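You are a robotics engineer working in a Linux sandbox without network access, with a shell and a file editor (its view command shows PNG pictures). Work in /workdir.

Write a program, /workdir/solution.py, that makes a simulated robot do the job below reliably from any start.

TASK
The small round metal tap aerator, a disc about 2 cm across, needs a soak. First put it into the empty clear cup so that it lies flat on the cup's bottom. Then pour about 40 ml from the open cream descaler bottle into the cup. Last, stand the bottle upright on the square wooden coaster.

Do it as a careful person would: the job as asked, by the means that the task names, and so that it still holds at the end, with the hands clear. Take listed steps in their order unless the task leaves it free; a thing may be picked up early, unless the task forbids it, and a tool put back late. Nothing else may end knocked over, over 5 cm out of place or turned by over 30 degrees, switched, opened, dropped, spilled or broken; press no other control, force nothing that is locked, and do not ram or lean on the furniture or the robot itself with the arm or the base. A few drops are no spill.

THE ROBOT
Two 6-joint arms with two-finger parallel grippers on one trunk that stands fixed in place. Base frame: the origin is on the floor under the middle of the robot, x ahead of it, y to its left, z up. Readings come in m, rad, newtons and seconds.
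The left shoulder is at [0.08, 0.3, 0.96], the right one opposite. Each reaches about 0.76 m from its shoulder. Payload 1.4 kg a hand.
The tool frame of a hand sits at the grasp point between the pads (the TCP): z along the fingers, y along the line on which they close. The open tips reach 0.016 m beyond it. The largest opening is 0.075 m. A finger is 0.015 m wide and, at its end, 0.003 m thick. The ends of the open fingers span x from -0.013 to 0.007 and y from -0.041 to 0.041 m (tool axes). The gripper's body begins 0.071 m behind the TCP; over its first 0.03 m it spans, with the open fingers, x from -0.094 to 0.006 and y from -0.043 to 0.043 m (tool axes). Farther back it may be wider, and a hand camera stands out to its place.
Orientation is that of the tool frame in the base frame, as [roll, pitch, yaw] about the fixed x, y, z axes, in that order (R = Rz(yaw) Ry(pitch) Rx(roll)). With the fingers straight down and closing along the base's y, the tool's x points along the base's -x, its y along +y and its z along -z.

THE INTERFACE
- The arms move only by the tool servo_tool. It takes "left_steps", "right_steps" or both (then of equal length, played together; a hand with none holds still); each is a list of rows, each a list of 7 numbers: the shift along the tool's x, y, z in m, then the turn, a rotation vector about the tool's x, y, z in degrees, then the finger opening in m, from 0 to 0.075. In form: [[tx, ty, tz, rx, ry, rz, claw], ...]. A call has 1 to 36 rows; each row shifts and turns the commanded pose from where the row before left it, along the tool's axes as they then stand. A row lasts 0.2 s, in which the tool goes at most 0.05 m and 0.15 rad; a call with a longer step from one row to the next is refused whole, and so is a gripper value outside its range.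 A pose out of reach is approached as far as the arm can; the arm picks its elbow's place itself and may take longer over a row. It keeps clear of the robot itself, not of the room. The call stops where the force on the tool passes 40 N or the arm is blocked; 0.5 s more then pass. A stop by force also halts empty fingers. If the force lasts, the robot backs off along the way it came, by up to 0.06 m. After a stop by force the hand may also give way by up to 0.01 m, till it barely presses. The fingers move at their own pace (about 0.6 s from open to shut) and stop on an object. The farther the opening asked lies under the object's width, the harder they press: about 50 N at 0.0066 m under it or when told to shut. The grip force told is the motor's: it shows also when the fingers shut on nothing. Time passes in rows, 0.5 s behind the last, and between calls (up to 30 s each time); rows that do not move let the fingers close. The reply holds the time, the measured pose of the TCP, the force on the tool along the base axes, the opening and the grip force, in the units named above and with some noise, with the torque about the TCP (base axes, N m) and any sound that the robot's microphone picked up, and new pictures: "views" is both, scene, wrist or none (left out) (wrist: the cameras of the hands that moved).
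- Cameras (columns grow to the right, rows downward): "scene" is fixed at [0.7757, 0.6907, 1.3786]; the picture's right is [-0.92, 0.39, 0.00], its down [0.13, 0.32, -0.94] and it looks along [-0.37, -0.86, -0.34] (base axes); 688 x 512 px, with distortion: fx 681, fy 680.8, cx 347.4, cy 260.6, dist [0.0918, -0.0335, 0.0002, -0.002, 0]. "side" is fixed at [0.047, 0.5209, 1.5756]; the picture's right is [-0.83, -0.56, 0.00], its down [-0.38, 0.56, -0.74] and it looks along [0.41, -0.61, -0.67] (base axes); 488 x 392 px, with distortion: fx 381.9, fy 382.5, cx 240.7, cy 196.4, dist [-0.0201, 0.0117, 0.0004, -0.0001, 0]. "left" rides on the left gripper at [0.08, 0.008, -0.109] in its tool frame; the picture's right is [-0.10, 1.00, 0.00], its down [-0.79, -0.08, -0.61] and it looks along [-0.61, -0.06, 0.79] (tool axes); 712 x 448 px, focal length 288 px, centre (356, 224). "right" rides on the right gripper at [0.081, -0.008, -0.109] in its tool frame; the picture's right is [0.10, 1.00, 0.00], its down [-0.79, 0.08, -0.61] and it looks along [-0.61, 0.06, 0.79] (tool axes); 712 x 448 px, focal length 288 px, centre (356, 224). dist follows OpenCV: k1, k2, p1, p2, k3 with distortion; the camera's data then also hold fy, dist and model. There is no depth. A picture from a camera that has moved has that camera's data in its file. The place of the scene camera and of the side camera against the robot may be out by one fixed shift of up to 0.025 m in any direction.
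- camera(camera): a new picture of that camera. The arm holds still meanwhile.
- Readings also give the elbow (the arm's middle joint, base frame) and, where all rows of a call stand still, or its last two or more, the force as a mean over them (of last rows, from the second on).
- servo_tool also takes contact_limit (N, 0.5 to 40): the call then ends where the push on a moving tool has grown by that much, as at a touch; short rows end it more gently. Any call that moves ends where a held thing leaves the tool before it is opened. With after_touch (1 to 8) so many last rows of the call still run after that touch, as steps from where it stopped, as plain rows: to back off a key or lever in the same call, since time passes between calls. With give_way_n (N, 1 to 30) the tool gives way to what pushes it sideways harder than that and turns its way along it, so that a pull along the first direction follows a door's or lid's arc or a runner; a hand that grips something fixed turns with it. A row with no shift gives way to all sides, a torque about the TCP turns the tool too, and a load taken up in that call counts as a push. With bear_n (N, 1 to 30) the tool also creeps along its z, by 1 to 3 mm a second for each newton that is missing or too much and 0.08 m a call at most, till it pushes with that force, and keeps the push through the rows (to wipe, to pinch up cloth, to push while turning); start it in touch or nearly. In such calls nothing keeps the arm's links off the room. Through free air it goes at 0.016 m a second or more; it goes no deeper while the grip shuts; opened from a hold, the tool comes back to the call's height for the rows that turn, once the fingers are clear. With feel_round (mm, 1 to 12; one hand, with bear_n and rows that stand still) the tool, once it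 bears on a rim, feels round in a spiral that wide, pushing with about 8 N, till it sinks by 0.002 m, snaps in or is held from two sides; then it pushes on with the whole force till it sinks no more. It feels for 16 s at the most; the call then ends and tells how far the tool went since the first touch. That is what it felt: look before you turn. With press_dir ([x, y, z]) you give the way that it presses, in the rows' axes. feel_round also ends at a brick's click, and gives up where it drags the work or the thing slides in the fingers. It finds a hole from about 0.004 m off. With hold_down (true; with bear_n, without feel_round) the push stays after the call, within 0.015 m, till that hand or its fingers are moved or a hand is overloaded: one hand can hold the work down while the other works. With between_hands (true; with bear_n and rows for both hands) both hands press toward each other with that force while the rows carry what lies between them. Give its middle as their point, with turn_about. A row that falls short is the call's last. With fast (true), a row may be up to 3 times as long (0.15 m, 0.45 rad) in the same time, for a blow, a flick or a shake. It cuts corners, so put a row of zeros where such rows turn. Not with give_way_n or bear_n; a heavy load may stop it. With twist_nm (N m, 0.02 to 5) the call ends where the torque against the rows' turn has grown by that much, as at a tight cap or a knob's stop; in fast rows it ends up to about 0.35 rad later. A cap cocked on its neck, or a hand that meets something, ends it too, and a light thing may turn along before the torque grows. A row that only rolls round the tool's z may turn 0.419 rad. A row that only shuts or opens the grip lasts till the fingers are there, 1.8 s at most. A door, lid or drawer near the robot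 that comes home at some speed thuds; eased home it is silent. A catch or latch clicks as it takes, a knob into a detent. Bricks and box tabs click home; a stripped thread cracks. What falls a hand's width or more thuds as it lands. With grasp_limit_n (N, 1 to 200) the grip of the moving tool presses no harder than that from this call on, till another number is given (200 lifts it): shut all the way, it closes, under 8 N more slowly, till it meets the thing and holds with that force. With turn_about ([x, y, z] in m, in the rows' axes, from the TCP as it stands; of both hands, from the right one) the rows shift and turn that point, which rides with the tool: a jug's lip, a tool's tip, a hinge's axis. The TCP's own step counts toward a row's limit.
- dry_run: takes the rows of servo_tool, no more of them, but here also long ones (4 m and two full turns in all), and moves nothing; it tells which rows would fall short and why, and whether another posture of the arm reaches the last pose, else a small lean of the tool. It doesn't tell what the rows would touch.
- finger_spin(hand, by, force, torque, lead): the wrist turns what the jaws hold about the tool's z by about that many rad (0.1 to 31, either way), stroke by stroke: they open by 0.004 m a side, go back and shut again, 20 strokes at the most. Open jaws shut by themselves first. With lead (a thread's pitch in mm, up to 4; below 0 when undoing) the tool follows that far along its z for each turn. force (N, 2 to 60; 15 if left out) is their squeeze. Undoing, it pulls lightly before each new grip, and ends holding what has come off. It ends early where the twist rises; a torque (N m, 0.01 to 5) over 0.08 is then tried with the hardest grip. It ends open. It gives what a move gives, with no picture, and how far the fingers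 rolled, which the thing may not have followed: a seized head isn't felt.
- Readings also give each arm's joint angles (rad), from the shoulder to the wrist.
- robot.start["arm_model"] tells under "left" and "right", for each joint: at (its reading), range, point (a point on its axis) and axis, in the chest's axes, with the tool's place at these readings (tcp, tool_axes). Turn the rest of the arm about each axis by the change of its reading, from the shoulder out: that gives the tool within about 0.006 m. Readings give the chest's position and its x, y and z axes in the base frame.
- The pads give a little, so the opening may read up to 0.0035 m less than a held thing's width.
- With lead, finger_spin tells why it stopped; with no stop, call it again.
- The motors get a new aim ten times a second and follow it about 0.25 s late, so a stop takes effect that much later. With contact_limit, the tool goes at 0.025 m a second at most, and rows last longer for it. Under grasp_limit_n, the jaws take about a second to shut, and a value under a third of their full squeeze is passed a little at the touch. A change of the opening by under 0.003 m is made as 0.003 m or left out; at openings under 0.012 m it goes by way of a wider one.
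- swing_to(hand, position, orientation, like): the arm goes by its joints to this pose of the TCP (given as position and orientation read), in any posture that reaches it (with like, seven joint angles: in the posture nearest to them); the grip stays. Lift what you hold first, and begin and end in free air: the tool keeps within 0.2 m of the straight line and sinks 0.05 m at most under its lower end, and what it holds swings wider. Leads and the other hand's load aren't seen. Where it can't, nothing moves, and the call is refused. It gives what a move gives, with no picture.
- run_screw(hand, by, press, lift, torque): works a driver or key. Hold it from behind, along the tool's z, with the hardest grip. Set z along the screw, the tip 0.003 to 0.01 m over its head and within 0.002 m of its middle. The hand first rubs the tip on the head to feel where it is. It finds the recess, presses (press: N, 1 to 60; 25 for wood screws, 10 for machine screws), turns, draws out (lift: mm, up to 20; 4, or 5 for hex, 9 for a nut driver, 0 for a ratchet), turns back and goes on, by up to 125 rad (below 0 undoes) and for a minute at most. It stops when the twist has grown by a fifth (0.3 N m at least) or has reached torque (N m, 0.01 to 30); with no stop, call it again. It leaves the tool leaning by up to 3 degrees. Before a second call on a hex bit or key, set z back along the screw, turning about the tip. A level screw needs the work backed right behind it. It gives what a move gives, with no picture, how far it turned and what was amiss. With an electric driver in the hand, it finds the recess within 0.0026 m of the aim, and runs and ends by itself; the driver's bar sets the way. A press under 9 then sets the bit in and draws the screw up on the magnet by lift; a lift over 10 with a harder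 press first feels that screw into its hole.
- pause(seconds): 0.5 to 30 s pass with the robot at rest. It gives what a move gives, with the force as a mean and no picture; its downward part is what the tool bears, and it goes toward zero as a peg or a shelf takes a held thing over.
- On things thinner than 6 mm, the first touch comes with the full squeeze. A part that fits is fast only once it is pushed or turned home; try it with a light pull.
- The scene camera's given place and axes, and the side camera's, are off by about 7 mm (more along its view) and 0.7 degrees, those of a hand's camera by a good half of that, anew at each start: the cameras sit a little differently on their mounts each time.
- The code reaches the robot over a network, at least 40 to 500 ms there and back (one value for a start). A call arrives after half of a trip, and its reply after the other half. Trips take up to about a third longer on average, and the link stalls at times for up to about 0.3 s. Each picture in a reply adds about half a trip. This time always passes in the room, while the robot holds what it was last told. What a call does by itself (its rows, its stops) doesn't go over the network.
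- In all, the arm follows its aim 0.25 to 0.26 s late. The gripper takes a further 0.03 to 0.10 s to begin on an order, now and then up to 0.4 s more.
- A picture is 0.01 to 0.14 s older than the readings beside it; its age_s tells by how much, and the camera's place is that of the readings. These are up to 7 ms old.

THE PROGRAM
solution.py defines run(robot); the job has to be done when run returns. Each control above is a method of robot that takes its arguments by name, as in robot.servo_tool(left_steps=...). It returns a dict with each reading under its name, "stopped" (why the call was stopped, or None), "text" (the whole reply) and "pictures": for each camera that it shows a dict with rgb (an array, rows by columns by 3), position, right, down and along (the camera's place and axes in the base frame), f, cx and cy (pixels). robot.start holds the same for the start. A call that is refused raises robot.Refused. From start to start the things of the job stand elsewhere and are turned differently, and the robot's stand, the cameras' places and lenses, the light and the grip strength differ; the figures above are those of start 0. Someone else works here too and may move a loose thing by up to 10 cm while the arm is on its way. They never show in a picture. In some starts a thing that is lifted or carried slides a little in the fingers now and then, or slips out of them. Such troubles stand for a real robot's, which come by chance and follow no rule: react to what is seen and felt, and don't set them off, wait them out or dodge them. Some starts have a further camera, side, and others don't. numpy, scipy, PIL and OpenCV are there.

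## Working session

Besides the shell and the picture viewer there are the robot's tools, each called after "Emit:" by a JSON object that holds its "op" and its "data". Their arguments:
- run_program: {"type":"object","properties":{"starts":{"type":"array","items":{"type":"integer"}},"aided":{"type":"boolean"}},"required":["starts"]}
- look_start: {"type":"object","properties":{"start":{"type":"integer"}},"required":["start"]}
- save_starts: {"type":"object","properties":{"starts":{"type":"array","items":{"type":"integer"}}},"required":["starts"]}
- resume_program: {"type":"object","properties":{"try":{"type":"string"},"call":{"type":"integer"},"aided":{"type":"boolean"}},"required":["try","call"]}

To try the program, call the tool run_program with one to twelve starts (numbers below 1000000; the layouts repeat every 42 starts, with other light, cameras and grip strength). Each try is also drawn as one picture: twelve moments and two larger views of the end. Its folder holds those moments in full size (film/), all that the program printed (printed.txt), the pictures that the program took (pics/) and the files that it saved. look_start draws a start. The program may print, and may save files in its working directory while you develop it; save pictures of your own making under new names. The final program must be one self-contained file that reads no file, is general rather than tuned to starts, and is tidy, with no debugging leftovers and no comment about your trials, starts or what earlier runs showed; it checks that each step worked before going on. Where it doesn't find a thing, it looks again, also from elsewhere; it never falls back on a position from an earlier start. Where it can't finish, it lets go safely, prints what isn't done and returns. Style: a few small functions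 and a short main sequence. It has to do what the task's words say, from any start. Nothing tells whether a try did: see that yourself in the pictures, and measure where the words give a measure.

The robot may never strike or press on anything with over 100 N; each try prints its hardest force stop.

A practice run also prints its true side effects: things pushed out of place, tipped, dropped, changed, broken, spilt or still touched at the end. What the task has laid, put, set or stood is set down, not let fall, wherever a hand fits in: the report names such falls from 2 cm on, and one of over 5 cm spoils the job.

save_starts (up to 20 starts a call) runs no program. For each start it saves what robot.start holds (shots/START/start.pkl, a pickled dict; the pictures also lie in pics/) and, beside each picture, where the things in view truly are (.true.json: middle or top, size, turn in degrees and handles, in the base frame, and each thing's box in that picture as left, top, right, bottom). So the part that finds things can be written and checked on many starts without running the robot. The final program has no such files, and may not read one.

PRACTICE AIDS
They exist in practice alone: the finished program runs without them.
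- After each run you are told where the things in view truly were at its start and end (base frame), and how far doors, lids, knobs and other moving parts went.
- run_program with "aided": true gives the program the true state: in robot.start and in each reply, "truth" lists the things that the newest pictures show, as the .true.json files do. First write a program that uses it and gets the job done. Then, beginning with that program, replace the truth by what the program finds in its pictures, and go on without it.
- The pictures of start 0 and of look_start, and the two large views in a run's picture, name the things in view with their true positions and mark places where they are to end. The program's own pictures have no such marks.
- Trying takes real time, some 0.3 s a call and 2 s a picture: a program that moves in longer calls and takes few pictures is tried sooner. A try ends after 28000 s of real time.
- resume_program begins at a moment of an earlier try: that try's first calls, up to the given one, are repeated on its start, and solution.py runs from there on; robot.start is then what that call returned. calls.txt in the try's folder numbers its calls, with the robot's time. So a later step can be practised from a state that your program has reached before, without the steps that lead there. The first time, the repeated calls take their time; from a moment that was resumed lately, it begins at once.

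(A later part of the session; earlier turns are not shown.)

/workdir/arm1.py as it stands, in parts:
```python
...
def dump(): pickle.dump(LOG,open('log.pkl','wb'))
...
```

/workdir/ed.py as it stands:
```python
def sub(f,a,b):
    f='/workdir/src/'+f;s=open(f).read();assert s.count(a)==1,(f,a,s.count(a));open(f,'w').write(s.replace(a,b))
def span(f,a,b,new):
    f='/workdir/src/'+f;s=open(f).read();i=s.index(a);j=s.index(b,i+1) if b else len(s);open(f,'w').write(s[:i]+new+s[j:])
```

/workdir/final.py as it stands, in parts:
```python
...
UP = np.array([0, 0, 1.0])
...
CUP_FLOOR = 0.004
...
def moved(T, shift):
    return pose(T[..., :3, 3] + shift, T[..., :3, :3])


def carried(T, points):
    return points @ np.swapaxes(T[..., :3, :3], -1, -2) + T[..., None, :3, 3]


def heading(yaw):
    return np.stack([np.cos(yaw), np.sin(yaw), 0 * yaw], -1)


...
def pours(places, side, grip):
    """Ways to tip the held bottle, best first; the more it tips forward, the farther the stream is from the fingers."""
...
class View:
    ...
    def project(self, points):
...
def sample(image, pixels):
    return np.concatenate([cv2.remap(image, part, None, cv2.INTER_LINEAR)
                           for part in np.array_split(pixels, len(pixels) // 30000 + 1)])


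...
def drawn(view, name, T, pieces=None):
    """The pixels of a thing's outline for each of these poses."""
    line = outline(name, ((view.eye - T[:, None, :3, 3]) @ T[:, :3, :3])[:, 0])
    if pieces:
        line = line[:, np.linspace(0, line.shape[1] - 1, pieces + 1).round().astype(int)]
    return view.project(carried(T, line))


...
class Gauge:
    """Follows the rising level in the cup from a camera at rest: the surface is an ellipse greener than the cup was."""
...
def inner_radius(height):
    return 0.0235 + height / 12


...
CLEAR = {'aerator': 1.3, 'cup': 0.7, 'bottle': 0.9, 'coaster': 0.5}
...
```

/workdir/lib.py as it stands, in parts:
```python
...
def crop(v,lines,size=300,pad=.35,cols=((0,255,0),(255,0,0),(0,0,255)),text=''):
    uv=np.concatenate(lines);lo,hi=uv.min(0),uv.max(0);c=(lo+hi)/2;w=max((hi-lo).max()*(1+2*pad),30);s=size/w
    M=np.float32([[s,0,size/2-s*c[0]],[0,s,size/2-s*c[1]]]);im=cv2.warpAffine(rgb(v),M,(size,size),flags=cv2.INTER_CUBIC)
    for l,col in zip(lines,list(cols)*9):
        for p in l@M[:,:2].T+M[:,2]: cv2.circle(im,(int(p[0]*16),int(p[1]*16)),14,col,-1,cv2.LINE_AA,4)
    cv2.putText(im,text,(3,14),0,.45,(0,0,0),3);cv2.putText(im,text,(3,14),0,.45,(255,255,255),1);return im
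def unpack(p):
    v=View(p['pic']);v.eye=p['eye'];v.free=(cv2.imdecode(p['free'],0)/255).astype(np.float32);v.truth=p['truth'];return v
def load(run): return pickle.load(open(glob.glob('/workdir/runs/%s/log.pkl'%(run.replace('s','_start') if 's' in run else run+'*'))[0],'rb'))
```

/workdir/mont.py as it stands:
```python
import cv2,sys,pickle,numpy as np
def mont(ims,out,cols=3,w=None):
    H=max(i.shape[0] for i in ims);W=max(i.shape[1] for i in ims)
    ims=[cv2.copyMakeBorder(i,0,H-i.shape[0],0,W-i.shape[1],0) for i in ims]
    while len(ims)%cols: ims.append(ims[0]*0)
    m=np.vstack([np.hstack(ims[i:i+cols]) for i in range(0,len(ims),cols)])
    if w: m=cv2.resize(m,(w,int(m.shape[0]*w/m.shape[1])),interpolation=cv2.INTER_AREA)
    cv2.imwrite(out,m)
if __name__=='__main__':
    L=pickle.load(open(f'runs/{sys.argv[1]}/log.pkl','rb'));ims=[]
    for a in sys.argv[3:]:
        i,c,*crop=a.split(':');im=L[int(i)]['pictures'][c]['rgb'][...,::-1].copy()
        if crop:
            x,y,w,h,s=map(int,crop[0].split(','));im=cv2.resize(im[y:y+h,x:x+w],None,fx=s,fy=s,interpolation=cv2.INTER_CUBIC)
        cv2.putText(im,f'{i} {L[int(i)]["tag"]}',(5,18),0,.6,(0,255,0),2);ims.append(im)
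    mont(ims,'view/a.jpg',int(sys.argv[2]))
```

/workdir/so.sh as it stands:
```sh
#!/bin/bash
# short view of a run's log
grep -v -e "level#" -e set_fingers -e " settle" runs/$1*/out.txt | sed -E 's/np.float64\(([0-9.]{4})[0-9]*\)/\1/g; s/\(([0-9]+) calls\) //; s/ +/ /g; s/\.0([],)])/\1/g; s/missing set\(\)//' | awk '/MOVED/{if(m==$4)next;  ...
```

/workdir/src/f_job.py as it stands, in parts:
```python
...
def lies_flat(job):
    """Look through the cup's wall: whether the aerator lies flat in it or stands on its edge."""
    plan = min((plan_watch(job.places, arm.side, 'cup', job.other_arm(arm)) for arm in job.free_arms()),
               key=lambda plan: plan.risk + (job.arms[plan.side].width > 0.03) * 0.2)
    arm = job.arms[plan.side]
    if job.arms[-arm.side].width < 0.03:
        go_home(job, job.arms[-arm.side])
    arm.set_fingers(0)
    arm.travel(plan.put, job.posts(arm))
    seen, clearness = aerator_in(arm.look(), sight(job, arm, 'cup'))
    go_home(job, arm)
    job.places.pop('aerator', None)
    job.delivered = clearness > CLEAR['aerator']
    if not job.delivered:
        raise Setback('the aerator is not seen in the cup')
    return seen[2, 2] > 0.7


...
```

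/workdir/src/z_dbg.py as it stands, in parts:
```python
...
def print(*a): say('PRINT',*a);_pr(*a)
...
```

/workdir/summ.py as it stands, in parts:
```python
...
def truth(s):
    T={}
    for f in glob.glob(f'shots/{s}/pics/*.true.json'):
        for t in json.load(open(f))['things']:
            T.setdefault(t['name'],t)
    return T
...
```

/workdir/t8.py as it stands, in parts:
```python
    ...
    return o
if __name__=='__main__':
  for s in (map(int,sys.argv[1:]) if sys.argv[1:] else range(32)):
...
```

```bash
cd /workdir && ./so.sh 044_start9 | grep -v " travel"; grep level# runs/044_start9/out.txt | tail -4
```

```text
 7 12.2 camera_offset (array([ 2.4, 2.7, -0.5]), 2.59)
 12 17.2 camera_offset (array([ 4.1, -0.2, 2.7]), 3.13)
 14 17.2 survey#0 {'pad': (-5, -11), 'pad end': (0.575, 0.263), 'coaster': (-10, 3), 'cap': (0.83, -0.025), 'sprayer': (-25, 13), 'aerator': (-8, 4), 'cup': (-11, 7), 'bo
 14 17.2 front_edge 0.487
 14 17.2 plan_relay ('cup', array([0.542, 0.03 , 0.9 ]), 0.53, 1)
 19 51.6 glance#1 {'cup': (4, 2), 'sprayer': (-25, 3)} missing {'bottle'}
 20 51.6 fit#2 cup 1.82 moved [ 6.9 0.6 -12.7] lean [ 0.8 -1.4] vs truth [-4.1 7.6 -6.7] tilt 0
 25 59.0 fit#3 cup 1.63 moved [5.7 1. 0.2] lean [-2.6 0.6] vs truth [ 1.6 8.6 -6.5] tilt 0
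 30 70.7 take cup grip [49.1 0. 23.7]
 34 75.7 glance#4 {'bottle': (7, 19), 'sprayer': (-10, -22)} 
 49 92.2 touch_down left err [ 3. -2. -13.7] bias [ 1.2 -1.5 -10.3]
 50 94.3 let_go {'aerator': ([0.568, 0.106, 0.906], 0, -177), 'cup': ([0.547, 0.021, 0.93], 0, 18), 'bottle': ([0.773, -0.154, 0.965], 0, -12)}
 52 96.1 fit#5 cup 1.53 moved [ 3.8 -1.6 -3.4] lean [ 0.8 -1. ] vs truth [ 2.7 4.9 -11. ] tilt 0
 54 101.6 prepare risk 0.57 side 1 take [0.556 0.116 0.919] -58/32 put [0.55 0.026 0.952] -29/32
 59 108.4 glance#6 {'bottle': (7, 19), 'sprayer': (-10, -22)} missing {'cup'}
 60 108.4 fit#7 aerator 3.00 moved [ 3.2 0.3 -4.3] lean [1.6 0.6] vs truth [-4.8 4.3 1.7] tilt 0
 64 113.6 fit#8 aerator 3.01 moved [ 1.9 1.3 -0.9] lean [2.3 0.5] vs truth [-2.9 5.6 0.8] tilt 0
 74 123.8 touch_down left err [ 0.1 -0.3 -5.1] bias [ 0.1 -0.1 -15.2]
 75 123.8 fit#9 aerator 2.47 moved [ 2.4 0.7 -1.4] lean [1.6 1. ] vs truth [-0.5 6.3 -0.5] tilt 0
 78 129.5 take aerator grip [ 3.6 0. 15.1]
 80 133.9 fit#10 cup 1.36 moved [-4.7 0.7 -8.7] lean [-0.4 -0.2] vs truth [-2. 5.7 -2.7] tilt 0
 83 137.6 fit#11 cup 1.38 moved [0.6 0.4 0.9] lean [1.8 1.4] vs truth [-1.4 6. -1.8] tilt 0
 91 151.4 MOVED aerator [0.553, 0.015, 0.949] [0.553, 0.015, 0.91] 0
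 91 151.4 let_go {'aerator': ([0.553, 0.015, 0.91], 0, -149), 'cup': ([0.543, 0.02, 0.93], 0, 20), 'bottle': ([0.773, -0.154, 0.965], 0, -12)}
 97 167.2 fit#12 cup 1.72 moved [-2.2 -4.4 -7.5] lean [0.3 0.7] vs truth [ 0.4 2.6 -1.5] tilt 0
 97 167.2 fit#13 aerator 3.01 moved [ 7.8 -3.1 0.9] lean [0.8 1.1] vs truth [-1.8 4.5 -0.7] tilt 0
 97 167.2 fit#14 aerator 0.56 moved [3.9 1.4 0.5] lean [34.6 45.7] vs truth [-9.7 4.9 9.6] tilt 0
 97 167.2 fit#15 aerator 1.05 moved [ 4.2 3. -1.6] lean [16.1 55. ] vs truth [-6.7 4.9 7.6] tilt 0
 97 167.2 fit#16 aerator 1.20 moved [ 5.4 0.2 -0.4] lean [-15.9 55. ] vs truth [-2.3 2.3 8.8] tilt 0
 97 167.2 fit#17 aerator 1.29 moved [ 4.8 1.5 -0.6] lean [-39.6 41. ] vs truth [-0.4 5.2 8.6] tilt 0
 97 167.2 fit#18 aerator 1.12 moved [ 4.5 1.4 -2.2] lean [-55.7 11.9] vs truth [0.9 7.8 6.9] tilt 0
 97 167.2 fit#19 aerator 0.86 moved [ 0.3 5.2 -1. ] lean [-55.2 -15. ] vs truth [-3.5 14.7 8.1] tilt 0
 97 167.2 aerator_in 3.01 upright 1.00 true tilt 0
 99 173.5 prepare risk 0.40 side 1 take [0.542 0.024 0.956] -26/66 put None
104 178.5 glance#20 {'bottle': (-18, 19), 'sprayer': (-10, -22)} missing {'cup'}
105 178.5 fit#21 cup 1.41 moved [ -3.2 2.5 -13.8] lean [ 1.6 -1.8] vs truth [-2.8 5.1 -7.8] tilt 0
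109 183.8 fit#22 cup 1.36 moved [ 5.2 1.2 -0.8] lean [-1.2 -1.7] vs truth [ 2.4 6.2 -8.7] tilt 0
112 189.9 MOVED aerator [0.552, 0.013, 0.91] [0.54, 0.02, 0.927] 2
113 190.7 take cup grip [56.6 0. 23.8]
114 196.2 MOVED aerator [0.538, 0.021, 0.937] [0.698, 0.007, 0.963] 2
117 196.2 glance#23 {'sprayer': (-10, -22)} missing {'bottle'}
118 199.8 MOVED aerator [0.698, 0.007, 0.963] [0.697, 0.008, 0.933] 1
132 221.8 touch_down left err [ 3.7 -1.4 -12.3] bias [ 3.1 -0.6 -11.7]
133 223.5 let_go {'aerator': ([0.704, 0.005, 0.91], 0, -153), 'cup': ([0.694, 0.01, 0.93], 0, 15), 'bottle': ([0.773, -0.154, 0.965], 0, -12)}
135 226.1 fit#24 cup 1.90 moved [-4.1 0.9 -0.5] lean [-0.1 -0.1] vs truth [ 1.2 8.7 -6.9] tilt 0
141 243.0 fit#25 cup 1.76 moved [ -2.7 -9.5 -10.4] lean [1.2 2.2] vs truth [-1.5 -0.8 -4.4] tilt 0
141 243.0 fit#26 aerator 3.14 moved [ 6.6 -2.5 1. ] lean [0.2 0.9] vs truth [-4.8 1.9 -3.4] tilt 0
141 243.0 fit#27 aerator 0.87 moved [-1.8 5.2 -0.9] lean [16.3 54.9] vs truth [-15.4 4.4 5.4] tilt 0
141 243.0 fit#28 aerator 1.26 moved [ 2.2 0.4 -1.9] lean [-5.7 56.8] vs truth [-8.3 -0.8 4.4] tilt 0
141 243.0 fit#29 aerator 1.46 moved [ 2. 0.5 -0.5] lean [-37. 43.6] vs truth [-5.6 0.5 5.8] tilt 0
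141 243.0 fit#30 aerator 1.34 moved [ 1.5 1.3 -0.2] lean [-52. 23.8] vs truth [-4.2 3.7 6.1] tilt 0
141 243.0 fit#31 aerator 1.44 moved [ 1.7 0.6 -2.2] lean [-55.8 -10.4] vs truth [-3.5 6.1 4.1] tilt 0
141 243.0 fit#32 aerator 0.82 moved [-3.8 3.1 -0.6] lean [-48.9 -29.8] vs truth [-10.2 11.5 5.7] tilt 0
141 243.0 aerator_in 3.14 upright 1.00 true tilt 0
143 250.8 prepare risk 0.82 side -1 take [ 0.758 -0.136 0.984] 20/78 put None
148 257.9 glance#33 {'cup': (-19, -5), 'bottle': (-13, 19)} missing {'sprayer'}
149 257.9 fit#34 bottle 2.00 moved [ 7.1 -16.5 2.9] lean [4.2 0.3] vs truth [-5.9 2.5 8.9] tilt 0
153 265.2 fit#35 bottle 2.58 moved [ 6.1 -2.9 -1.8] lean [-3.2 -0.5] vs truth [ 0.2 -0.4 7.1] tilt 0
159 277.7 take bottle grip [86.7 0. 20. ]
160 277.7 fit#36 bottle 3.11 moved [1.4 0.1 0.9] lean [-0.3 0. ] vs truth [-2. -2.1 10.2] tilt 2
160 277.7 check_grip grip [85.5 -0.3 21.1] [ 0.2 -15.1]
160 277.7 plan_watched_pour 0.89 yaw 33 swing 70 watch 0.37 [0.605 0.208 1.025] -24/48
164 289.6 fit#37 bottle 3.25 moved [ 0.1 0.2 -0.4] lean [-4.3 27.7] vs truth [ 4.2 -32.4 23.7] tilt 30
164 289.6 check_grip grip [85.7 -0. 21.4] [ 0.2 -15.4]
165 289.6 fit#38 cup 1.72 moved [ 1. -1.6 4.9] lean [-1.9 -1.2] vs truth [-0.5 -2.4 10.9] tilt 0
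175 312.4 fit#39 cup 1.63 moved [-12.3 6.3 -11.4] lean [ 1.8 -0.1] vs truth [-12.8 3.9 -5.4] tilt 0
176 312.4 fit#40 mouth 1.45 moved [ 0.5 -7.7 5.2] lean [-6.1 45. ] 
176 312.4 lip_error [-0. -0. 0.]
234 382.6 fit#65 coaster 3.27 moved [16.1 1.2 -7.4] lean [-0.1 -0.6] vs truth [ 6.1 4.2 -1.4] tilt 0
238 392.0 glance#66 {'cup': (-19, -5)} missing {'sprayer'}
239 392.0 fit#67 bottle 1.63 moved [ 2.5 -1.3 -4.1] lean [2.8 0.8] vs truth [-4.4 -6. 15.5] tilt 7
239 392.0 check_grip grip [89. -2.1 24.5] [ 0.2 -15. ]
244 399.2 touch_down right err [13.9 6.2 7.1] bias [14.9 6.3 10.5]
245 401.0 MOVED bottle [0.57, -0.115, 0.98] [0.579, -0.111, 0.977] 0
245 401.0 let_go {'aerator': ([0.704, 0.005, 0.91], 0, -153), 'cup': ([0.694, 0.01, 0.93], 0, 15), 'bottle': ([0.579, -0.111, 0.977], 0, -20)}
247 402.4 fit#68 bottle 2.37 moved [13. 9.8 -5.7] lean [-2.3 -0.8] vs truth [0.7 2.2 7.5] tilt 0
221 353.7 level#61 19.0 mm 28.2 ml 82 [0.71, -0.071, 1.008]
223 355.4 level#62 20.0 mm 30.2 ml 83 [0.71, -0.071, 1.003]
225 357.0 level#63 31.5 mm 53.9 ml 83 [0.711, -0.071, 1.003]
227 359.9 level#64 32.0 mm 55.0 ml 73 [0.707, -0.065, 0.986]
```

```bash
cd /workdir && cat t18.py t20.py; grep level# runs/044_start9/out.txt | tail -16
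```

```text
from lib import *
ims=[]
for run in sys.argv[1:]:
    L=load(run);lv=[i for i,e in enumerate(L) if e['kind']=='level'];e=L[lv[0]-1];v0=unpack(e['view']);T=fit(v0,'cup',e['T'],.02)[0]
    d=drawn(v0,'cup',T[None])[0];box=[np.array([d.min(0),d.max(0)])];sel=[lv[0]]+lv[-11:][::2]+lv[-2:-1]
    top=[];bot=[]
    for i in sorted(sel):
        v=unpack(L[i]['view']);top.append(crop(v,box,size=210,pad=.08,text='%d %.1f'%(i,L[i]['level']*1e3)))
        D=cv2.GaussianBlur(v.light-v0.light,(0,0),.8);D=np.dstack([D.mean(2)*2,(D[...,1]-D[...,0])*8,(D[...,2]-D[...,1])*8])
        v.light=np.log(np.clip(128+128*D,0,255)+20);bot.append(crop(v,box,size=210,pad=.08))
    ims+=top+bot
mont(ims,'view/a.jpg',8)
from lib import *
def series(run):
    if run=='009':
        L=pickle.load(open('runs/009_start0/log.pkl','rb'));V=[View(r['pictures']['left']) for r in L[8:39] if 'left' in r.get('pictures',{})]
        t=[t for t in L[8]['truth'] if t['name']=='dosing cup'][0];return fit(V[0],'cup',pose(np.r_[t['centre'][:2],.906],np.eye(3)),(.04,.04,.03))[0],V
    L=load(run);lv=[i for i,e in enumerate(L) if e['kind']=='level'];e=L[lv[0]-1];v0=unpack(e['view'])
    return fit(v0,'cup',e['T'],.025)[0],[v0]+[unpack(L[i]['view']) for i in lv]
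rows=[];ims=[]
for run in sys.argv[1:]:
    T,V=series(run);g=Gauge(V[0],T,CUP_FLOOR);E=[];lv=[]
    for v in V[1:]:
        E.append(np.tanh((g.contrast(v)-g.earlier[0])/.02).mean(1));lv.append(g.level(v))
    E=np.array(E);k=np.round((np.array(lv)-CUP_FLOOR)/.0005).astype(int);w=np.argmax(k>0)
    print(run,len(lv),'dry max %.2f'%E[:max(w-1,1),1:].max(),(np.array(lv[max(w-1,0):])*1e3).round(1),'final ev %.2f %.1f ml'%(E[-1,k[-1]],millilitres(lv[-1])))
    im=cv2.applyColorMap(np.uint8(np.clip(E.T[::-1]*300,0,255)),cv2.COLORMAP_INFERNO);im=cv2.resize(im,(270,270),interpolation=0)
    for i,kk in enumerate(k): cv2.circle(im,(int((i+.5)*270/len(k)),int(270-(kk+.5)*270/E.shape[1])),1,(0,255,0),-1)
    ring=V[-1].project(carried(T,inner_radius(lv[-1])*heading(np.linspace(0,6.28,24))+lv[-1]*UP));d=drawn(V[-1],'cup',T[None])[0]
    ims+=[im,crop(V[-1],[ring,np.array([d.min(0),d.max(0)])],size=270,pad=.05,text='%s %.1f'%(run,lv[-1]*1e3))]
mont(ims,'view/a.jpg',6)
197 333.6 level#49 5.5 mm 2.7 ml 77 [0.71, -0.072, 0.994]
199 335.3 level#50 5.5 mm 2.7 ml 77 [0.709, -0.072, 0.988]
201 336.9 level#51 8.5 mm 8.2 ml 78 [0.709, -0.072, 0.995]
203 338.6 level#52 9.5 mm 10.0 ml 78 [0.709, -0.072, 0.995]
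205 340.3 level#53 15.0 mm 20.4 ml 79 [0.708, -0.073, 0.988]
207 342.0 level#54 15.0 mm 20.4 ml 79 [0.708, -0.072, 1.003]
209 343.6 level#55 15.5 mm 21.4 ml 80 [0.708, -0.072, 0.995]
211 345.3 level#56 16.5 mm 23.3 ml 80 [0.707, -0.072, 1.012]
213 347.0 level#57 19.0 mm 28.2 ml 80 [0.708, -0.072, 1.009]
215 348.7 level#58 21.0 mm 32.2 ml 81 [0.709, -0.071, 0.995]
217 350.3 level#59 22.5 mm 35.2 ml 82 [0.71, -0.071, 0.994]
219 352.0 level#60 23.0 mm 36.2 ml 81 [0.709, -0.072, 1.014]
221 353.7 level#61 19.0 mm 28.2 ml 82 [0.71, -0.071, 1.008]
223 355.4 level#62 20.0 mm 30.2 ml 83 [0.71, -0.071, 1.003]
225 357.0 level#63 31.5 mm 53.9 ml 83 [0.711, -0.071, 1.003]
227 359.9 level#64 32.0 mm 55.0 ml 73 [0.707, -0.065, 0.986]
```

```bash
cd /workdir && python3 - <<'E'
from ed import *
sub('f_job.py',"job.delivered = clearness > CLEAR['aerator']","job.delivered = bool(clearness > CLEAR['aerator'])")
E
cat > t44.py <<'E'
from lib import *
def frames(run):
    L=load(run);lv=[i for i,e in enumerate(L) if e['kind']=='level'];e=[e for e in L[:lv[0]] if e.get('name')=='cup'][-1];v0=unpack(e['view'])
    return e['T'],[v0]+[unpack(L[i]['view']) for i in lv],[0]+[L[i]['level'] for i in lv]
if __name__=='__main__':
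  ims=[]
  for run in sys.argv[2:]:
    T,V,lv=frames(run);d=drawn(V[0],'cup',T[None])[0];box=[np.array([d.min(0),d.max(0)])]
    for i in [0]+list(range(len(V)-int(sys.argv[1]),len(V))):
        v=V[i];ring=v.project(carried(T,inner_radius(lv[i])*heading(np.linspace(0,6.28,10))+lv[i]*UP))
        ims.append(cv2.putText(crop(v,[ring,box[0]],size=260,pad=.12)[::-1,::-1].copy(),'%d: %.1f'%(i,lv[i]*1e3),(3,14),0,.5,(255,0,0),2))
  mont(ims,'view/a.jpg',6)
E
python3 t44.py 17 044s9
```

```text
(no output)
```

View /workdir/view/a.jpg

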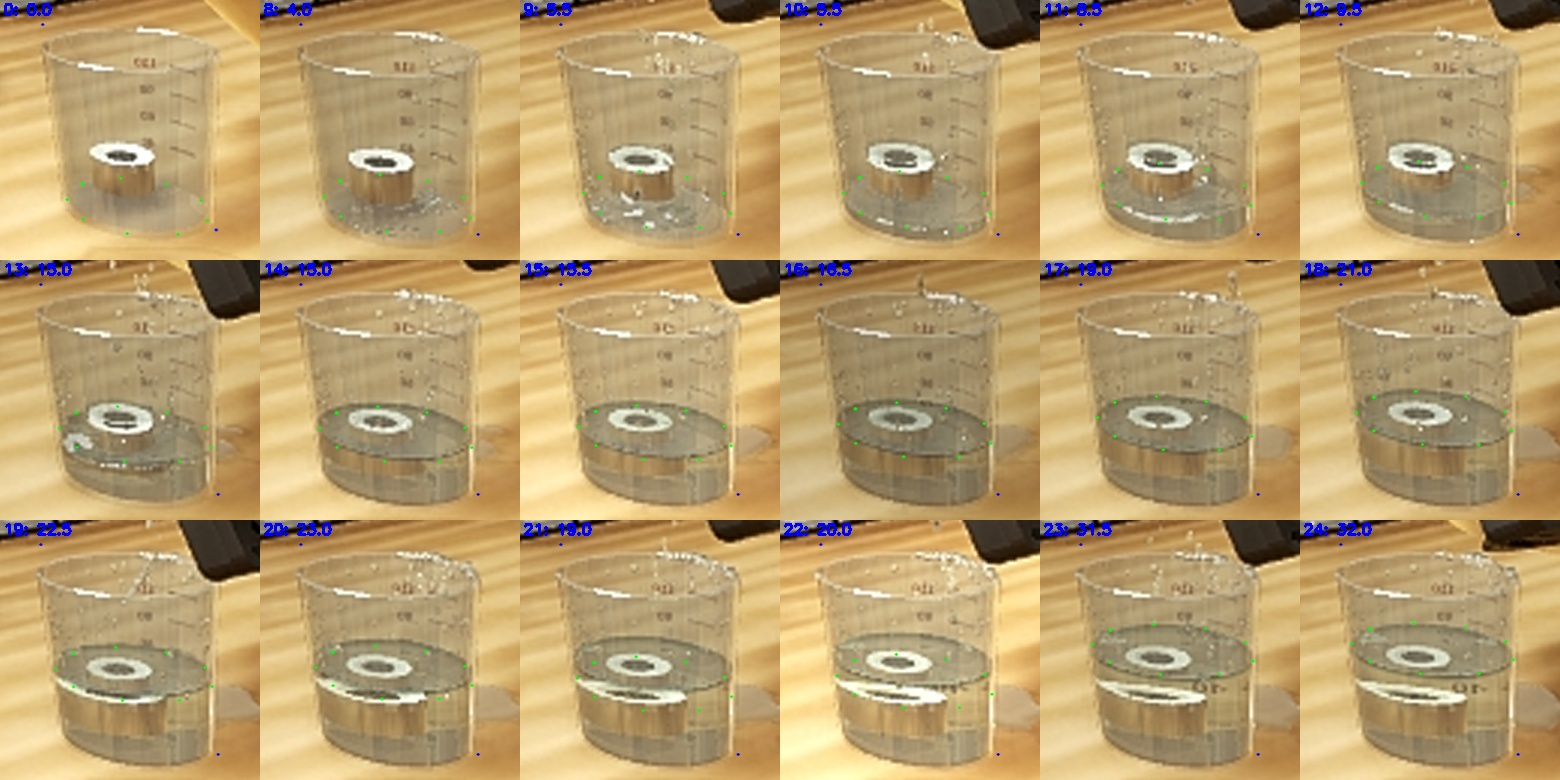

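```bash
cd /workdir && grep -c level# runs/*/out.txt | grep -v ":0" ; cat > t45.py <<'E'
from t44 import *
def cuesof(T,V):
    g=Gauge(V[0],T,CUP_FLOOR);H=g.heights
    eye=(V[0].eye-T[:3,3])@T[:3,:3];arc=np.arctan2(eye[1],eye[0])+np.linspace(-1.25,1.25,40);z=H[:,None,None]
    rings,outward=inner_radius(z)*heading(np.r_[arc,arc+np.pi])+z*UP,np.repeat([-UP,UP],40,0)
    offs=np.array([-.003,-.002,-.001,0,.001,.002,.003]);P=[carried(T,rings+o*outward) for o in offs]
    return H,np.array([[sample(cv2.GaussianBlur(v.light,(0,0),.6),v.project(p)) for p in P] for v in V])  # frame, offset, level, point, rgb
if __name__=='__main__':
  D={}
  for run in sys.argv[1:]:
    T,V,lv=frames(run);H,S=cuesof(T,V);D[run]=dict(T=T,H=H,S=S.astype(np.float16),lv=lv,tilt=[v.truth['bottle']['tilt'] for v in V],dist=np.linalg.norm(V[0].eye-T[:3,3]))
  pickle.dump(D,open('/tmp/pours.pkl','wb'))
E
python3 t45.py 013s1 013s13 013s3 014s16 014s5 019s0 019s7 019s9 019s10 019s11 044s9 2>&1 | tail -3
```

```text
runs/012_start1/out.txt:35
runs/013_start1/out.txt:32
runs/013_start13/out.txt:33
runs/013_start3/out.txt:29
runs/014_start4/out.txt:35
runs/014_start5/out.txt:32
runs/019_start0/out.txt:36
runs/019_start10/out.txt:32
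runs/019_start11/out.txt:38
runs/019_start7/out.txt:33
runs/019_start9/out.txt:20
runs/044_start9/out.txt:24
    L=load(run);lv=[i for i,e in enumerate(L) if e['kind']=='level'];e=[e for e in L[:lv[0]] if e.get('name')=='cup'][-1];v0=unpack(e['view'])
                                                                                      ~~^^^
IndexError: list index out of range
```

```bash
cd /workdir && sed -i "s/    return e\['T'\],/    return fit(v0,'cup',e['T'],.025)[0] if run<'019' else e['T'],/" t44.py; python3 t45.py 012s1 013s1 013s13 013s3 014s4 014s5 019s0 019s7 019s9 019s10 019s11 044s9 2>&1 | tail -3; cat > t46.py <<'E'
from lib import *
D=pickle.load(open('/tmp/pours.pkl','rb'));ims=[]
for run,d in D.items():
    S=d['S'].astype(np.float32);S=S-S[1 if len(S)<26 else 5];G=S[...,1]-S[...,0];Y=S.mean(-1)
    c=np.tanh((G[:,2]+G[:,3]-G[:,5]-G[:,6])/2/.02);line=np.tanh((np.minimum(Y[:,1],Y[:,5])-Y[:,3])/.08)
    row=[]
    for E in(c[...,:40],c[...,40:],line[...,:40],line[...,40:]):
        E=E.mean(-1)[-20:];im=cv2.resize(cv2.applyColorMap(np.uint8(np.clip(E.T[::-1]*270,0,255)),cv2.COLORMAP_INFERNO),(120,246),interpolation=0)
        for i,l in enumerate(d['lv'][-20:]): cv2.circle(im,(i*6+3,int(246-((l-.004)/.0005+.5)*3)),1,(0,255,0),-1)
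        im[:,-2:]=255;row.append(im)
    ims.append(cv2.putText(np.hstack(row),'%s %.2f'%(run,d['dist']),(3,14),0,.5,(255,255,255),1))
mont(ims,'view/a.jpg',3)
E
python3 t46.py
```

```text
(no output)
```

View /workdir/view/a.jpg

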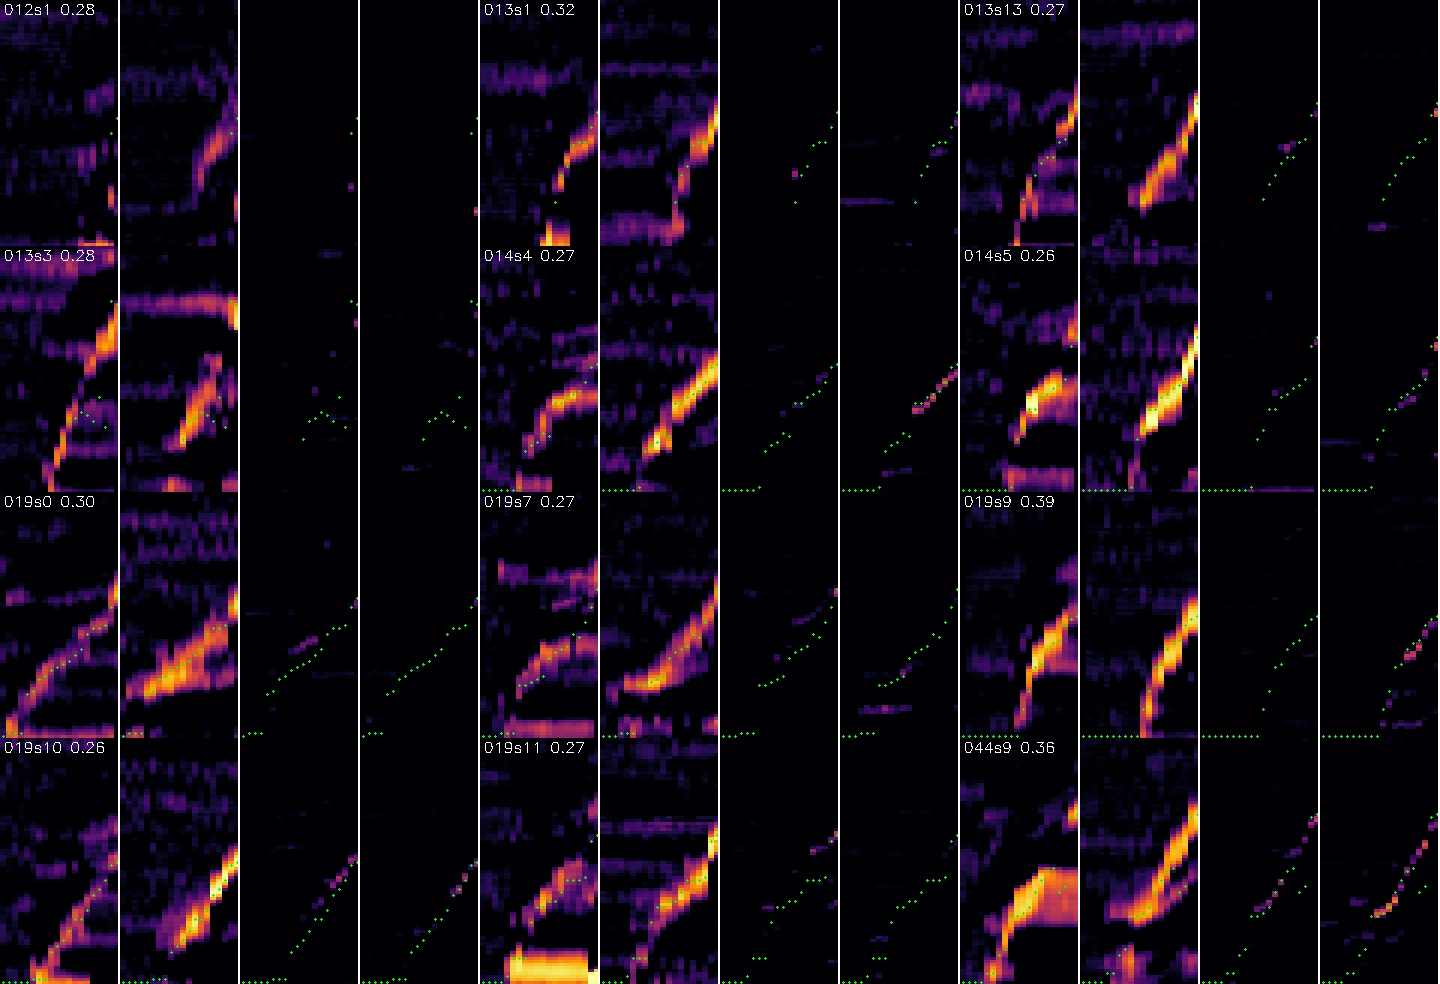

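```bash
cd /workdir && ls -la --time-style=full-iso runs/044_start0 runs/044_start9 runs/043_start0 runs/043_start19 | cut -c30-120 | grep -e out.txt -e solution -e film.png; ls -la --time-style=full-iso runs/044_start9/pics | awk '{print $7,$9}' | sed -n '4~40p'; cat > t47.py <<'E'
from lib import *
D=pickle.load(open('/tmp/pours.pkl','rb'));ims=[]
for run,d in D.items():
    S=d['S'].astype(np.float32);G=S[...,1]-S[...,0];Y=S.mean(-1);H=d['H']
    C=np.stack([(G[:,2]+G[:,3]-G[:,5]-G[:,6])/2,(Y[:,1]+Y[:,5])/2-Y[:,3]],-1)
    row=[];o=run
    for wb,wl in((.5,0),(.8,0),(.8,.4),(.9,.6)):
        early=[C[0]];belief=100*(.004-H);lv=[];EE=[]
        for c in C[1:]:
            x=np.tanh((c-early[0])/[.02,.1]);e=wb*x[:,40:,0].mean(1)+(1-wb)*x[:,:40,0].mean(1)+wl*x[...,1].mean(1)
            e[:8]=np.r_[.22+wl*.1,e[1:8].clip(max=.26+wl*.1)];rise=H[:,None]-H
            belief=e+(.6*belief-(rise/np.where(rise>0,.016,.003))**2).max(1)
            if belief.argmax()==0: early=early[-2:]+[c]
            lv.append(H[belief.argmax()]);EE.append(e)
        E=np.array(EE)[-20:];im=cv2.resize(cv2.applyColorMap(np.uint8(np.clip(E.T[::-1]*250,0,255)),cv2.COLORMAP_INFERNO),(120,246),interpolation=0)
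        for i,l in enumerate(lv[-20:]): cv2.circle(im,(i*6+3,int(246-((l-.004)/.0005+.5)*3)),1,(0,255,0),-1)
        im[:,-2:]=255;row.append(im);o+=' | dry %.2f first %d final %.1f'%(np.max(EE[:max(np.argmax(np.array(lv)>.004)-1,1)],0)[1:].max(),len(lv)-np.argmax(np.array(lv)>.004),lv[-1]*1e3)
    print(o);ims.append(cv2.putText(np.hstack(row),'%s %.2f'%(run,d['dist']),(3,14),0,.5,(255,255,255),1))
mont(ims,'view/a.jpg',3)
E
python3 t47.py
```

```text
84283 1970-01-01 00:00:00.000000000 +0000 film.png
13654 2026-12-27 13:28:39.107554113 +0000 out.txt
62798 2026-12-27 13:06:26.741375937 +0000 solution.py
59398 1970-01-01 00:00:00.000000000 +0000 film.png
13715 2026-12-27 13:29:41.181337797 +0000 out.txt
62798 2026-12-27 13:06:26.571497909 +0000 solution.py
29002 1970-01-01 00:00:00.000000000 +0000 film.png
 7345 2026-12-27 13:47:46.027602488 +0000 out.txt
63144 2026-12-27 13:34:13.800796550 +0000 solution.py
21289 1970-01-01 00:00:00.000000000 +0000 film.png
12735 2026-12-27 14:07:44.867653053 +0000 out.txt
63144 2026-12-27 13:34:13.942999811 +0000 solution.py
00:00:00.000000000 000_left.json
00:00:00.000000000 071_side.json
00:00:00.000000000 173_scene.json
00:00:00.000000000 232_left.json
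012s1 | dry 0.12 first 7 final 9.5 | dry 0.13 first 7 final 25.0 | dry 0.24 first 6 final 10.0 | dry 0.14 first 7 final 10.0
013s1 | dry 0.15 first 10 final 24.5 | dry 0.19 first 10 final 24.5 | dry 0.20 first 9 final 24.5 | dry 0.22 first 9 final 24.5
013s13 | dry 0.21 first 11 final 27.0 | dry 0.23 first 15 final 26.5 | dry 0.23 first 14 final 26.5 | dry 0.24 first 14 final 26.5
013s3 | dry 0.17 first 12 final 32.0 | dry 0.23 first 13 final 32.5 | dry 0.22 first 12 final 32.5 | dry 0.25 first 12 final 32.5
014s4 | dry 0.17 first 14 final 25.5 | dry 0.19 first 14 final 24.5 | dry 0.18 first 14 final 24.5 | dry 0.20 first 14 final 24.0
014s5 | dry 0.22 first 12 final 29.5 | dry 0.25 first 12 final 29.0 | dry 0.25 first 12 final 29.0 | dry 0.26 first 12 final 29.0
019s0 | dry 0.21 first 19 final 27.0 | dry 0.23 first 19 final 26.5 | dry 0.24 first 19 final 26.5 | dry 0.25 first 19 final 26.5
019s7 | dry 0.21 first 17 final 28.5 | dry 0.28 first 17 final 28.0 | dry 0.29 first 16 final 28.0 | dry 0.34 first 16 final 27.5
019s9 | dry 0.13 first 10 final 24.0 | dry 0.13 first 10 final 23.5 | dry 0.13 first 10 final 23.5 | dry 0.13 first 10 final 23.5
019s10 | dry 0.17 first 15 final 24.0 | dry 0.18 first 15 final 24.5 | dry 0.24 first 13 final 24.0 | dry 0.35 first 12 final 24.0
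019s11 | dry 0.16 first 16 final 28.0 | dry 0.23 first 36 final 28.0 | dry 0.27 first 15 final 28.0 | dry 0.31 first 15 final 28.0
044s9 | dry 0.11 first 16 final 32.0 | dry 0.17 first 15 final 31.5 | dry 0.16 first 15 final 31.0 | dry 0.18 first 15 final 31.0
```

View /workdir/view/a.jpg

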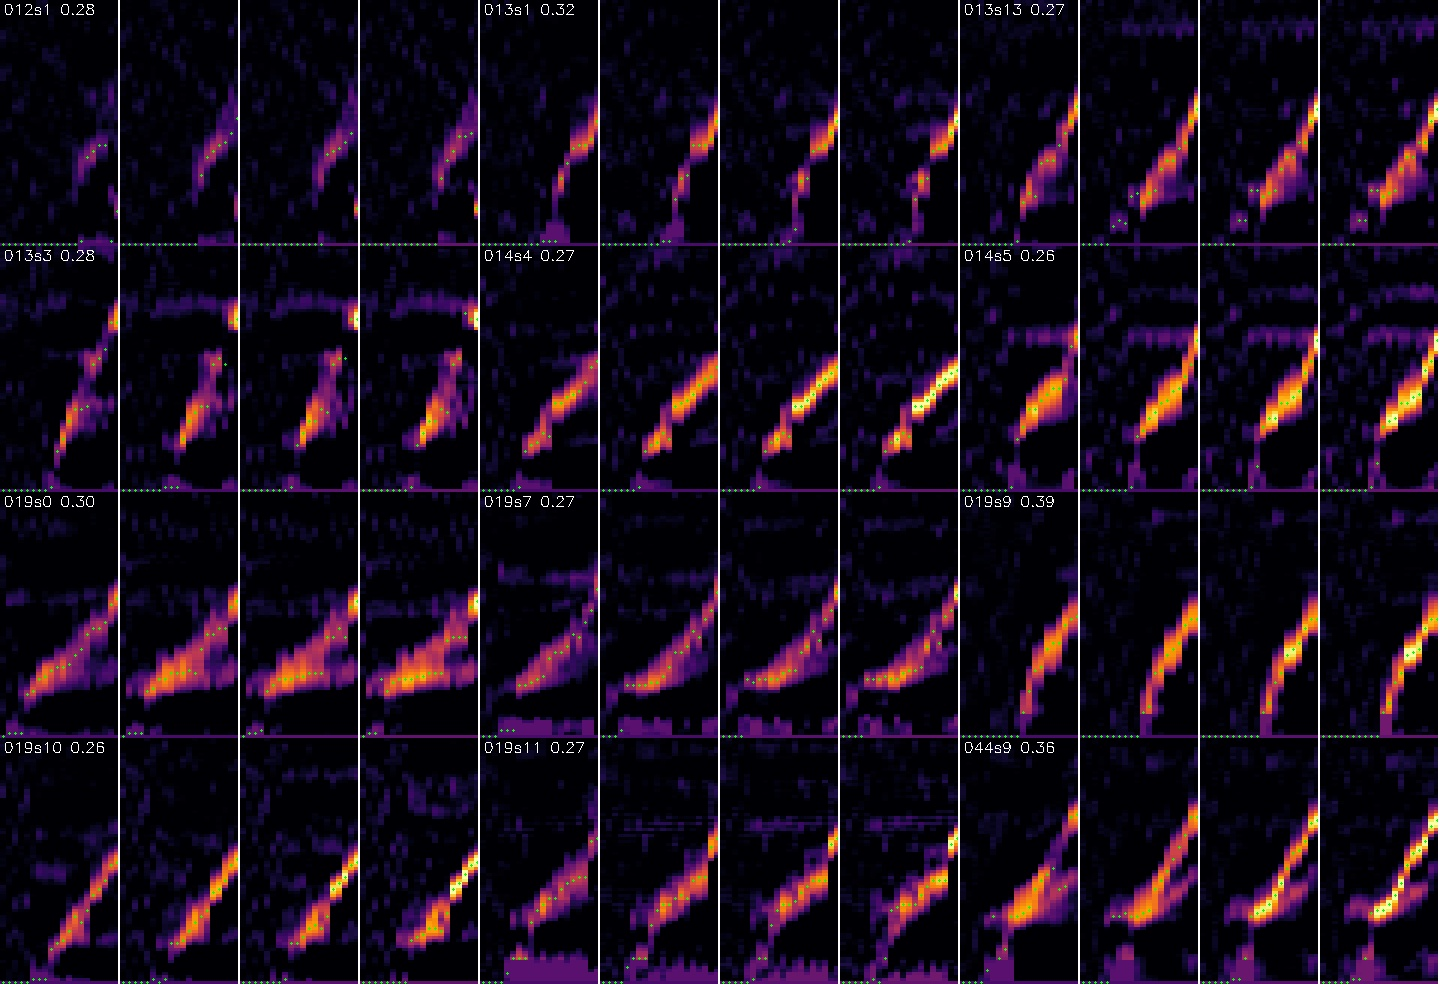

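```bash
cd /workdir && sed -n '/plan_watched_pour/,/level#42/p' runs/044_start9/out.txt | cut -c1-150; cat t39.py; python3 - <<'E'
from t44 import *
L=load('044s9');ims=[]
for i in (38,39,40):
    e=L[i];v=unpack(e['view']);ims.append(crop(v,[drawn(v,e['name'],e['T'][None])[0],drawn(v,e['name'],e['guess'][None])[0]],size=400,pad=1.0 if i==40 else .5)[::-1,::-1].copy())
T,V,lv=frames('044s9');d=drawn(V[0],'cup',T[None])[0]
for i in(10,17,21): ims.append(crop(V[i],[d[:1],np.array([d.min(0),d.max(0)])],size=400,pad=.9)[::-1,::-1].copy())
mont(ims,'view/a.jpg',3)
E
```

```text
160 277.7 plan_watched_pour (0 calls) 0.89 yaw 33 swing 70 watch 0.37 [0.605 0.208 1.025] -24/48
161 285.2 travel (1 calls) right to [ 0.716 -0.079  1.034] 33/74 err [-0.4 -2.4  2.9]
163 289.6 settle (1 calls) right err [-0.5 -0.5  3.6] bias [ 3.4  1.6 19.7]
164 289.6 fit#37 bottle 3.25 moved [ 0.1  0.2 -0.4] lean [-4.3 27.7] vs truth [  4.2 -32.4  23.7] tilt 30
164 289.6 check_grip (1 calls) grip [85.7 -0.  21.4] [  0.2 -15.4]
165 289.6 fit#38 cup 1.72 moved [ 1.  -1.6  4.9] lean [-1.9 -1.2] vs truth [-0.5 -2.4 10.9] tilt 0
171 300.4 settle (5 calls) right err [-8.6 -3.1  0.1] bias [22.9  6.4 34.8]
172 306.4 set_fingers (1 calls) left 0.000 -> 0.0003
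173 309.9 travel (1 calls) left to [0.605 0.208 1.025] -24/48 err [-4.8  2.7  6.3]
175 312.4 fit#39 cup 1.63 moved [-12.3   6.3 -11.4] lean [ 1.8 -0.1] vs truth [-12.8   3.9  -5.4] tilt 0
176 312.4 fit#40 mouth 1.45 moved [ 0.5 -7.7  5.2] lean [-6.1 45. ] 
176 312.4 lip_error (0 calls) [-0. -0.  0.]
179 317.6 settle (3 calls) right err [-2.9 -1.   1.6] bias [34.8 10.5 16.8]
181 319.6 level#41 4.0 mm 0.0 ml 61 [0.709, -0.073, 0.968]
183 321.5 level#42 4.0 mm 0.0 ml 63 [0.708, -0.072, 0.985]
from lib import *
for d in sorted(sum((glob.glob('runs/%s*'%a) for a in sys.argv[1:]),[])):
  if not os.path.exists(d+'/log.pkl'): continue
  L=pickle.load(open(d+'/log.pkl','rb'));lv=[e for e in L if e.get('kind')=='level']
  if not lv: continue
  o=[l for l in open(d+'/out.txt') if 'plan_watched' in l][-1].split();yaw,sw=int(o[o.index('yaw')+1]),int(o[o.index('swing')+1]);way=heading(rad(yaw+sw));out=[]
  for e in lv[::max(len(lv)//6,1)]+lv[-2:-1]:
    t=e['view']['truth'];b=t['bottle'];a=rad(b['tilt']);lip=np.array(b['centre'])+.065*(np.sin(a)*way+np.cos(a)*UP)+.017*(np.cos(a)*way-np.sin(a)*UP)-t['cup']['centre']
    out.append('%d:(%d,%d,%d)'%(b['tilt'],lip@way*1e3,lip@np.cross(UP,way)*1e3,lip[2]*1e3+30))
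  print(d[5:],'cup',t['cup']['centre'][:2],yaw,sw,' '.join(out),'%.0f ml'%millilitres(lv[-1]['level']))
```

View /workdir/view/a.jpg

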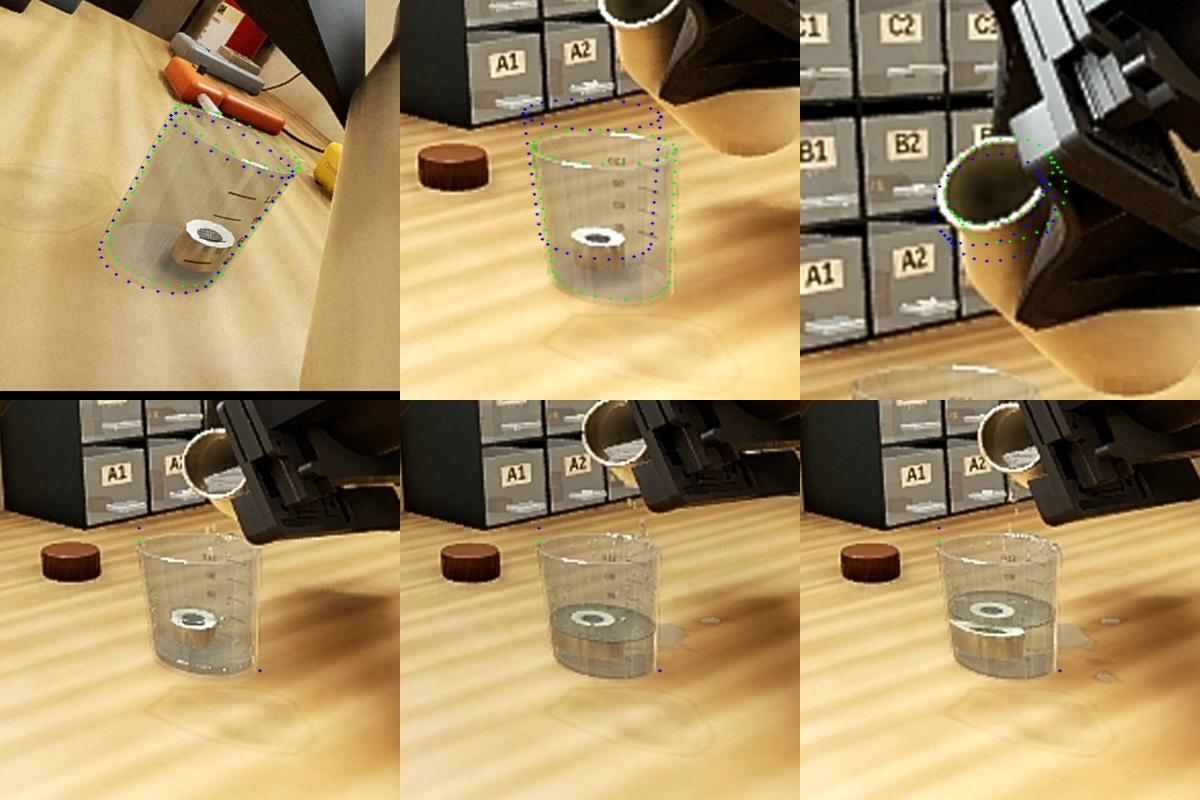

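```bash
cd /workdir && python3 t39.py 013 014 019 044; python3 - <<'E'
from t44 import *
ims=[]
for run in '013s1 013s13 014s4 014s5 019s0 019s7 019s10 019s11'.split():
    T,V,lv=frames(run);d=drawn(V[0],'cup',(moved(T,.02*UP))[None])[0]
    for i in(-9,-6,-3): ims.append(crop(V[i],[d[:1],np.array([d.min(0),d.max(0)])],size=250,pad=.3)[::-1,::-1].copy())
mont(ims,'view/a.jpg',6)
E
```

```text
013_start1 cup [0.534, -0.143] 71 50 56:(-7,0,114) 65:(-5,0,103) 70:(-4,-1,100) 75:(-4,0,98) 80:(-3,0,96) 85:(-3,-1,97) 87:(-3,-1,97) 87:(-3,-1,97) 42 ml
013_start13 cup [0.486, -0.11] 31 -50 54:(-5,3,101) 62:(-3,1,93) 66:(-3,1,89) 71:(-2,0,85) 76:(-3,0,82) 79:(-2,1,81) 81:(-3,1,79) 82:(-3,1,79) 45 ml
013_start3 cup [0.526, 0.121] -44 59 59:(-1,-12,112) 67:(-3,-13,108) 71:(-2,-13,105) 75:(-2,-14,104) 79:(-3,-13,103) 82:(-4,-14,105) 84:(-4,-15,104) 59:(0,-10,107) 85:(-3,-14,107) 61 ml
014_start4 cup [0.464, 0.113] 45 -59 53:(-22,-3,108) 63:(-22,-4,103) 69:(-21,-4,100) 74:(-23,-5,97) 79:(-23,-5,99) 82:(-22,-4,99) 83:(-21,-4,102) 84:(-21,-5,100) 40 ml
014_start5 cup [0.491, 0.092] 79 59 53:(-2,-11,104) 63:(-1,-13,98) 68:(-1,-14,94) 73:(-2,-14,92) 79:(-2,-15,91) 81:(-1,-14,90) 83:(-2,-15,90) 83:(-2,-15,90) 50 ml
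019_start0 cup [0.608, 0.038] 31 70 62:(-10,-2,101) 72:(-10,-2,99) 77:(-10,-2,94) 82:(-11,-2,91) 83:(-10,-3,93) 85:(-10,-3,93) 86:(-11,-4,93) 44 ml
019_start10 cup [0.601, -0.025] 56 59 61:(-9,-4,108) 71:(-12,-6,97) 75:(-13,-7,93) 80:(-14,-7,92) 83:(-13,-7,94) 85:(-14,-8,92) 86:(-13,-7,93) 86:(-13,-7,93) 38 ml
019_start11 cup [0.452, -0.021] -84 -59 56:(-22,-5,103) 66:(-21,-1,99) 72:(-21,0,97) 78:(-21,0,95) 83:(-20,0,95) 84:(-21,0,96) 86:(-21,0,95) 86:(-21,0,95) 48 ml
019_start7 cup [0.508, -0.061] 5 -50 60:(-10,-4,99) 71:(-11,-3,93) 76:(-13,-2,92) 82:(-13,-2,88) 84:(-12,-2,88) 86:(-11,-3,87) 87:(-12,-3,89) 88:(-11,-3,89) 48 ml
019_start9 cup [0.711, 0.003] 33 70 59:(-23,22,103) 68:(-23,20,106) 73:(-21,18,87) 77:(-22,17,97) 80:(-21,15,91) 81:(-20,15,99) 83:(-21,14,87) 83:(-21,14,87) 38 ml
044_start9 cup [0.694, 0.01] 33 70 61:(-19,4,84) 71:(-16,6,87) 77:(-16,2,92) 79:(-16,5,83) 80:(-16,4,103) 82:(-15,2,100) 83:(-16,1,94) 55 ml
```

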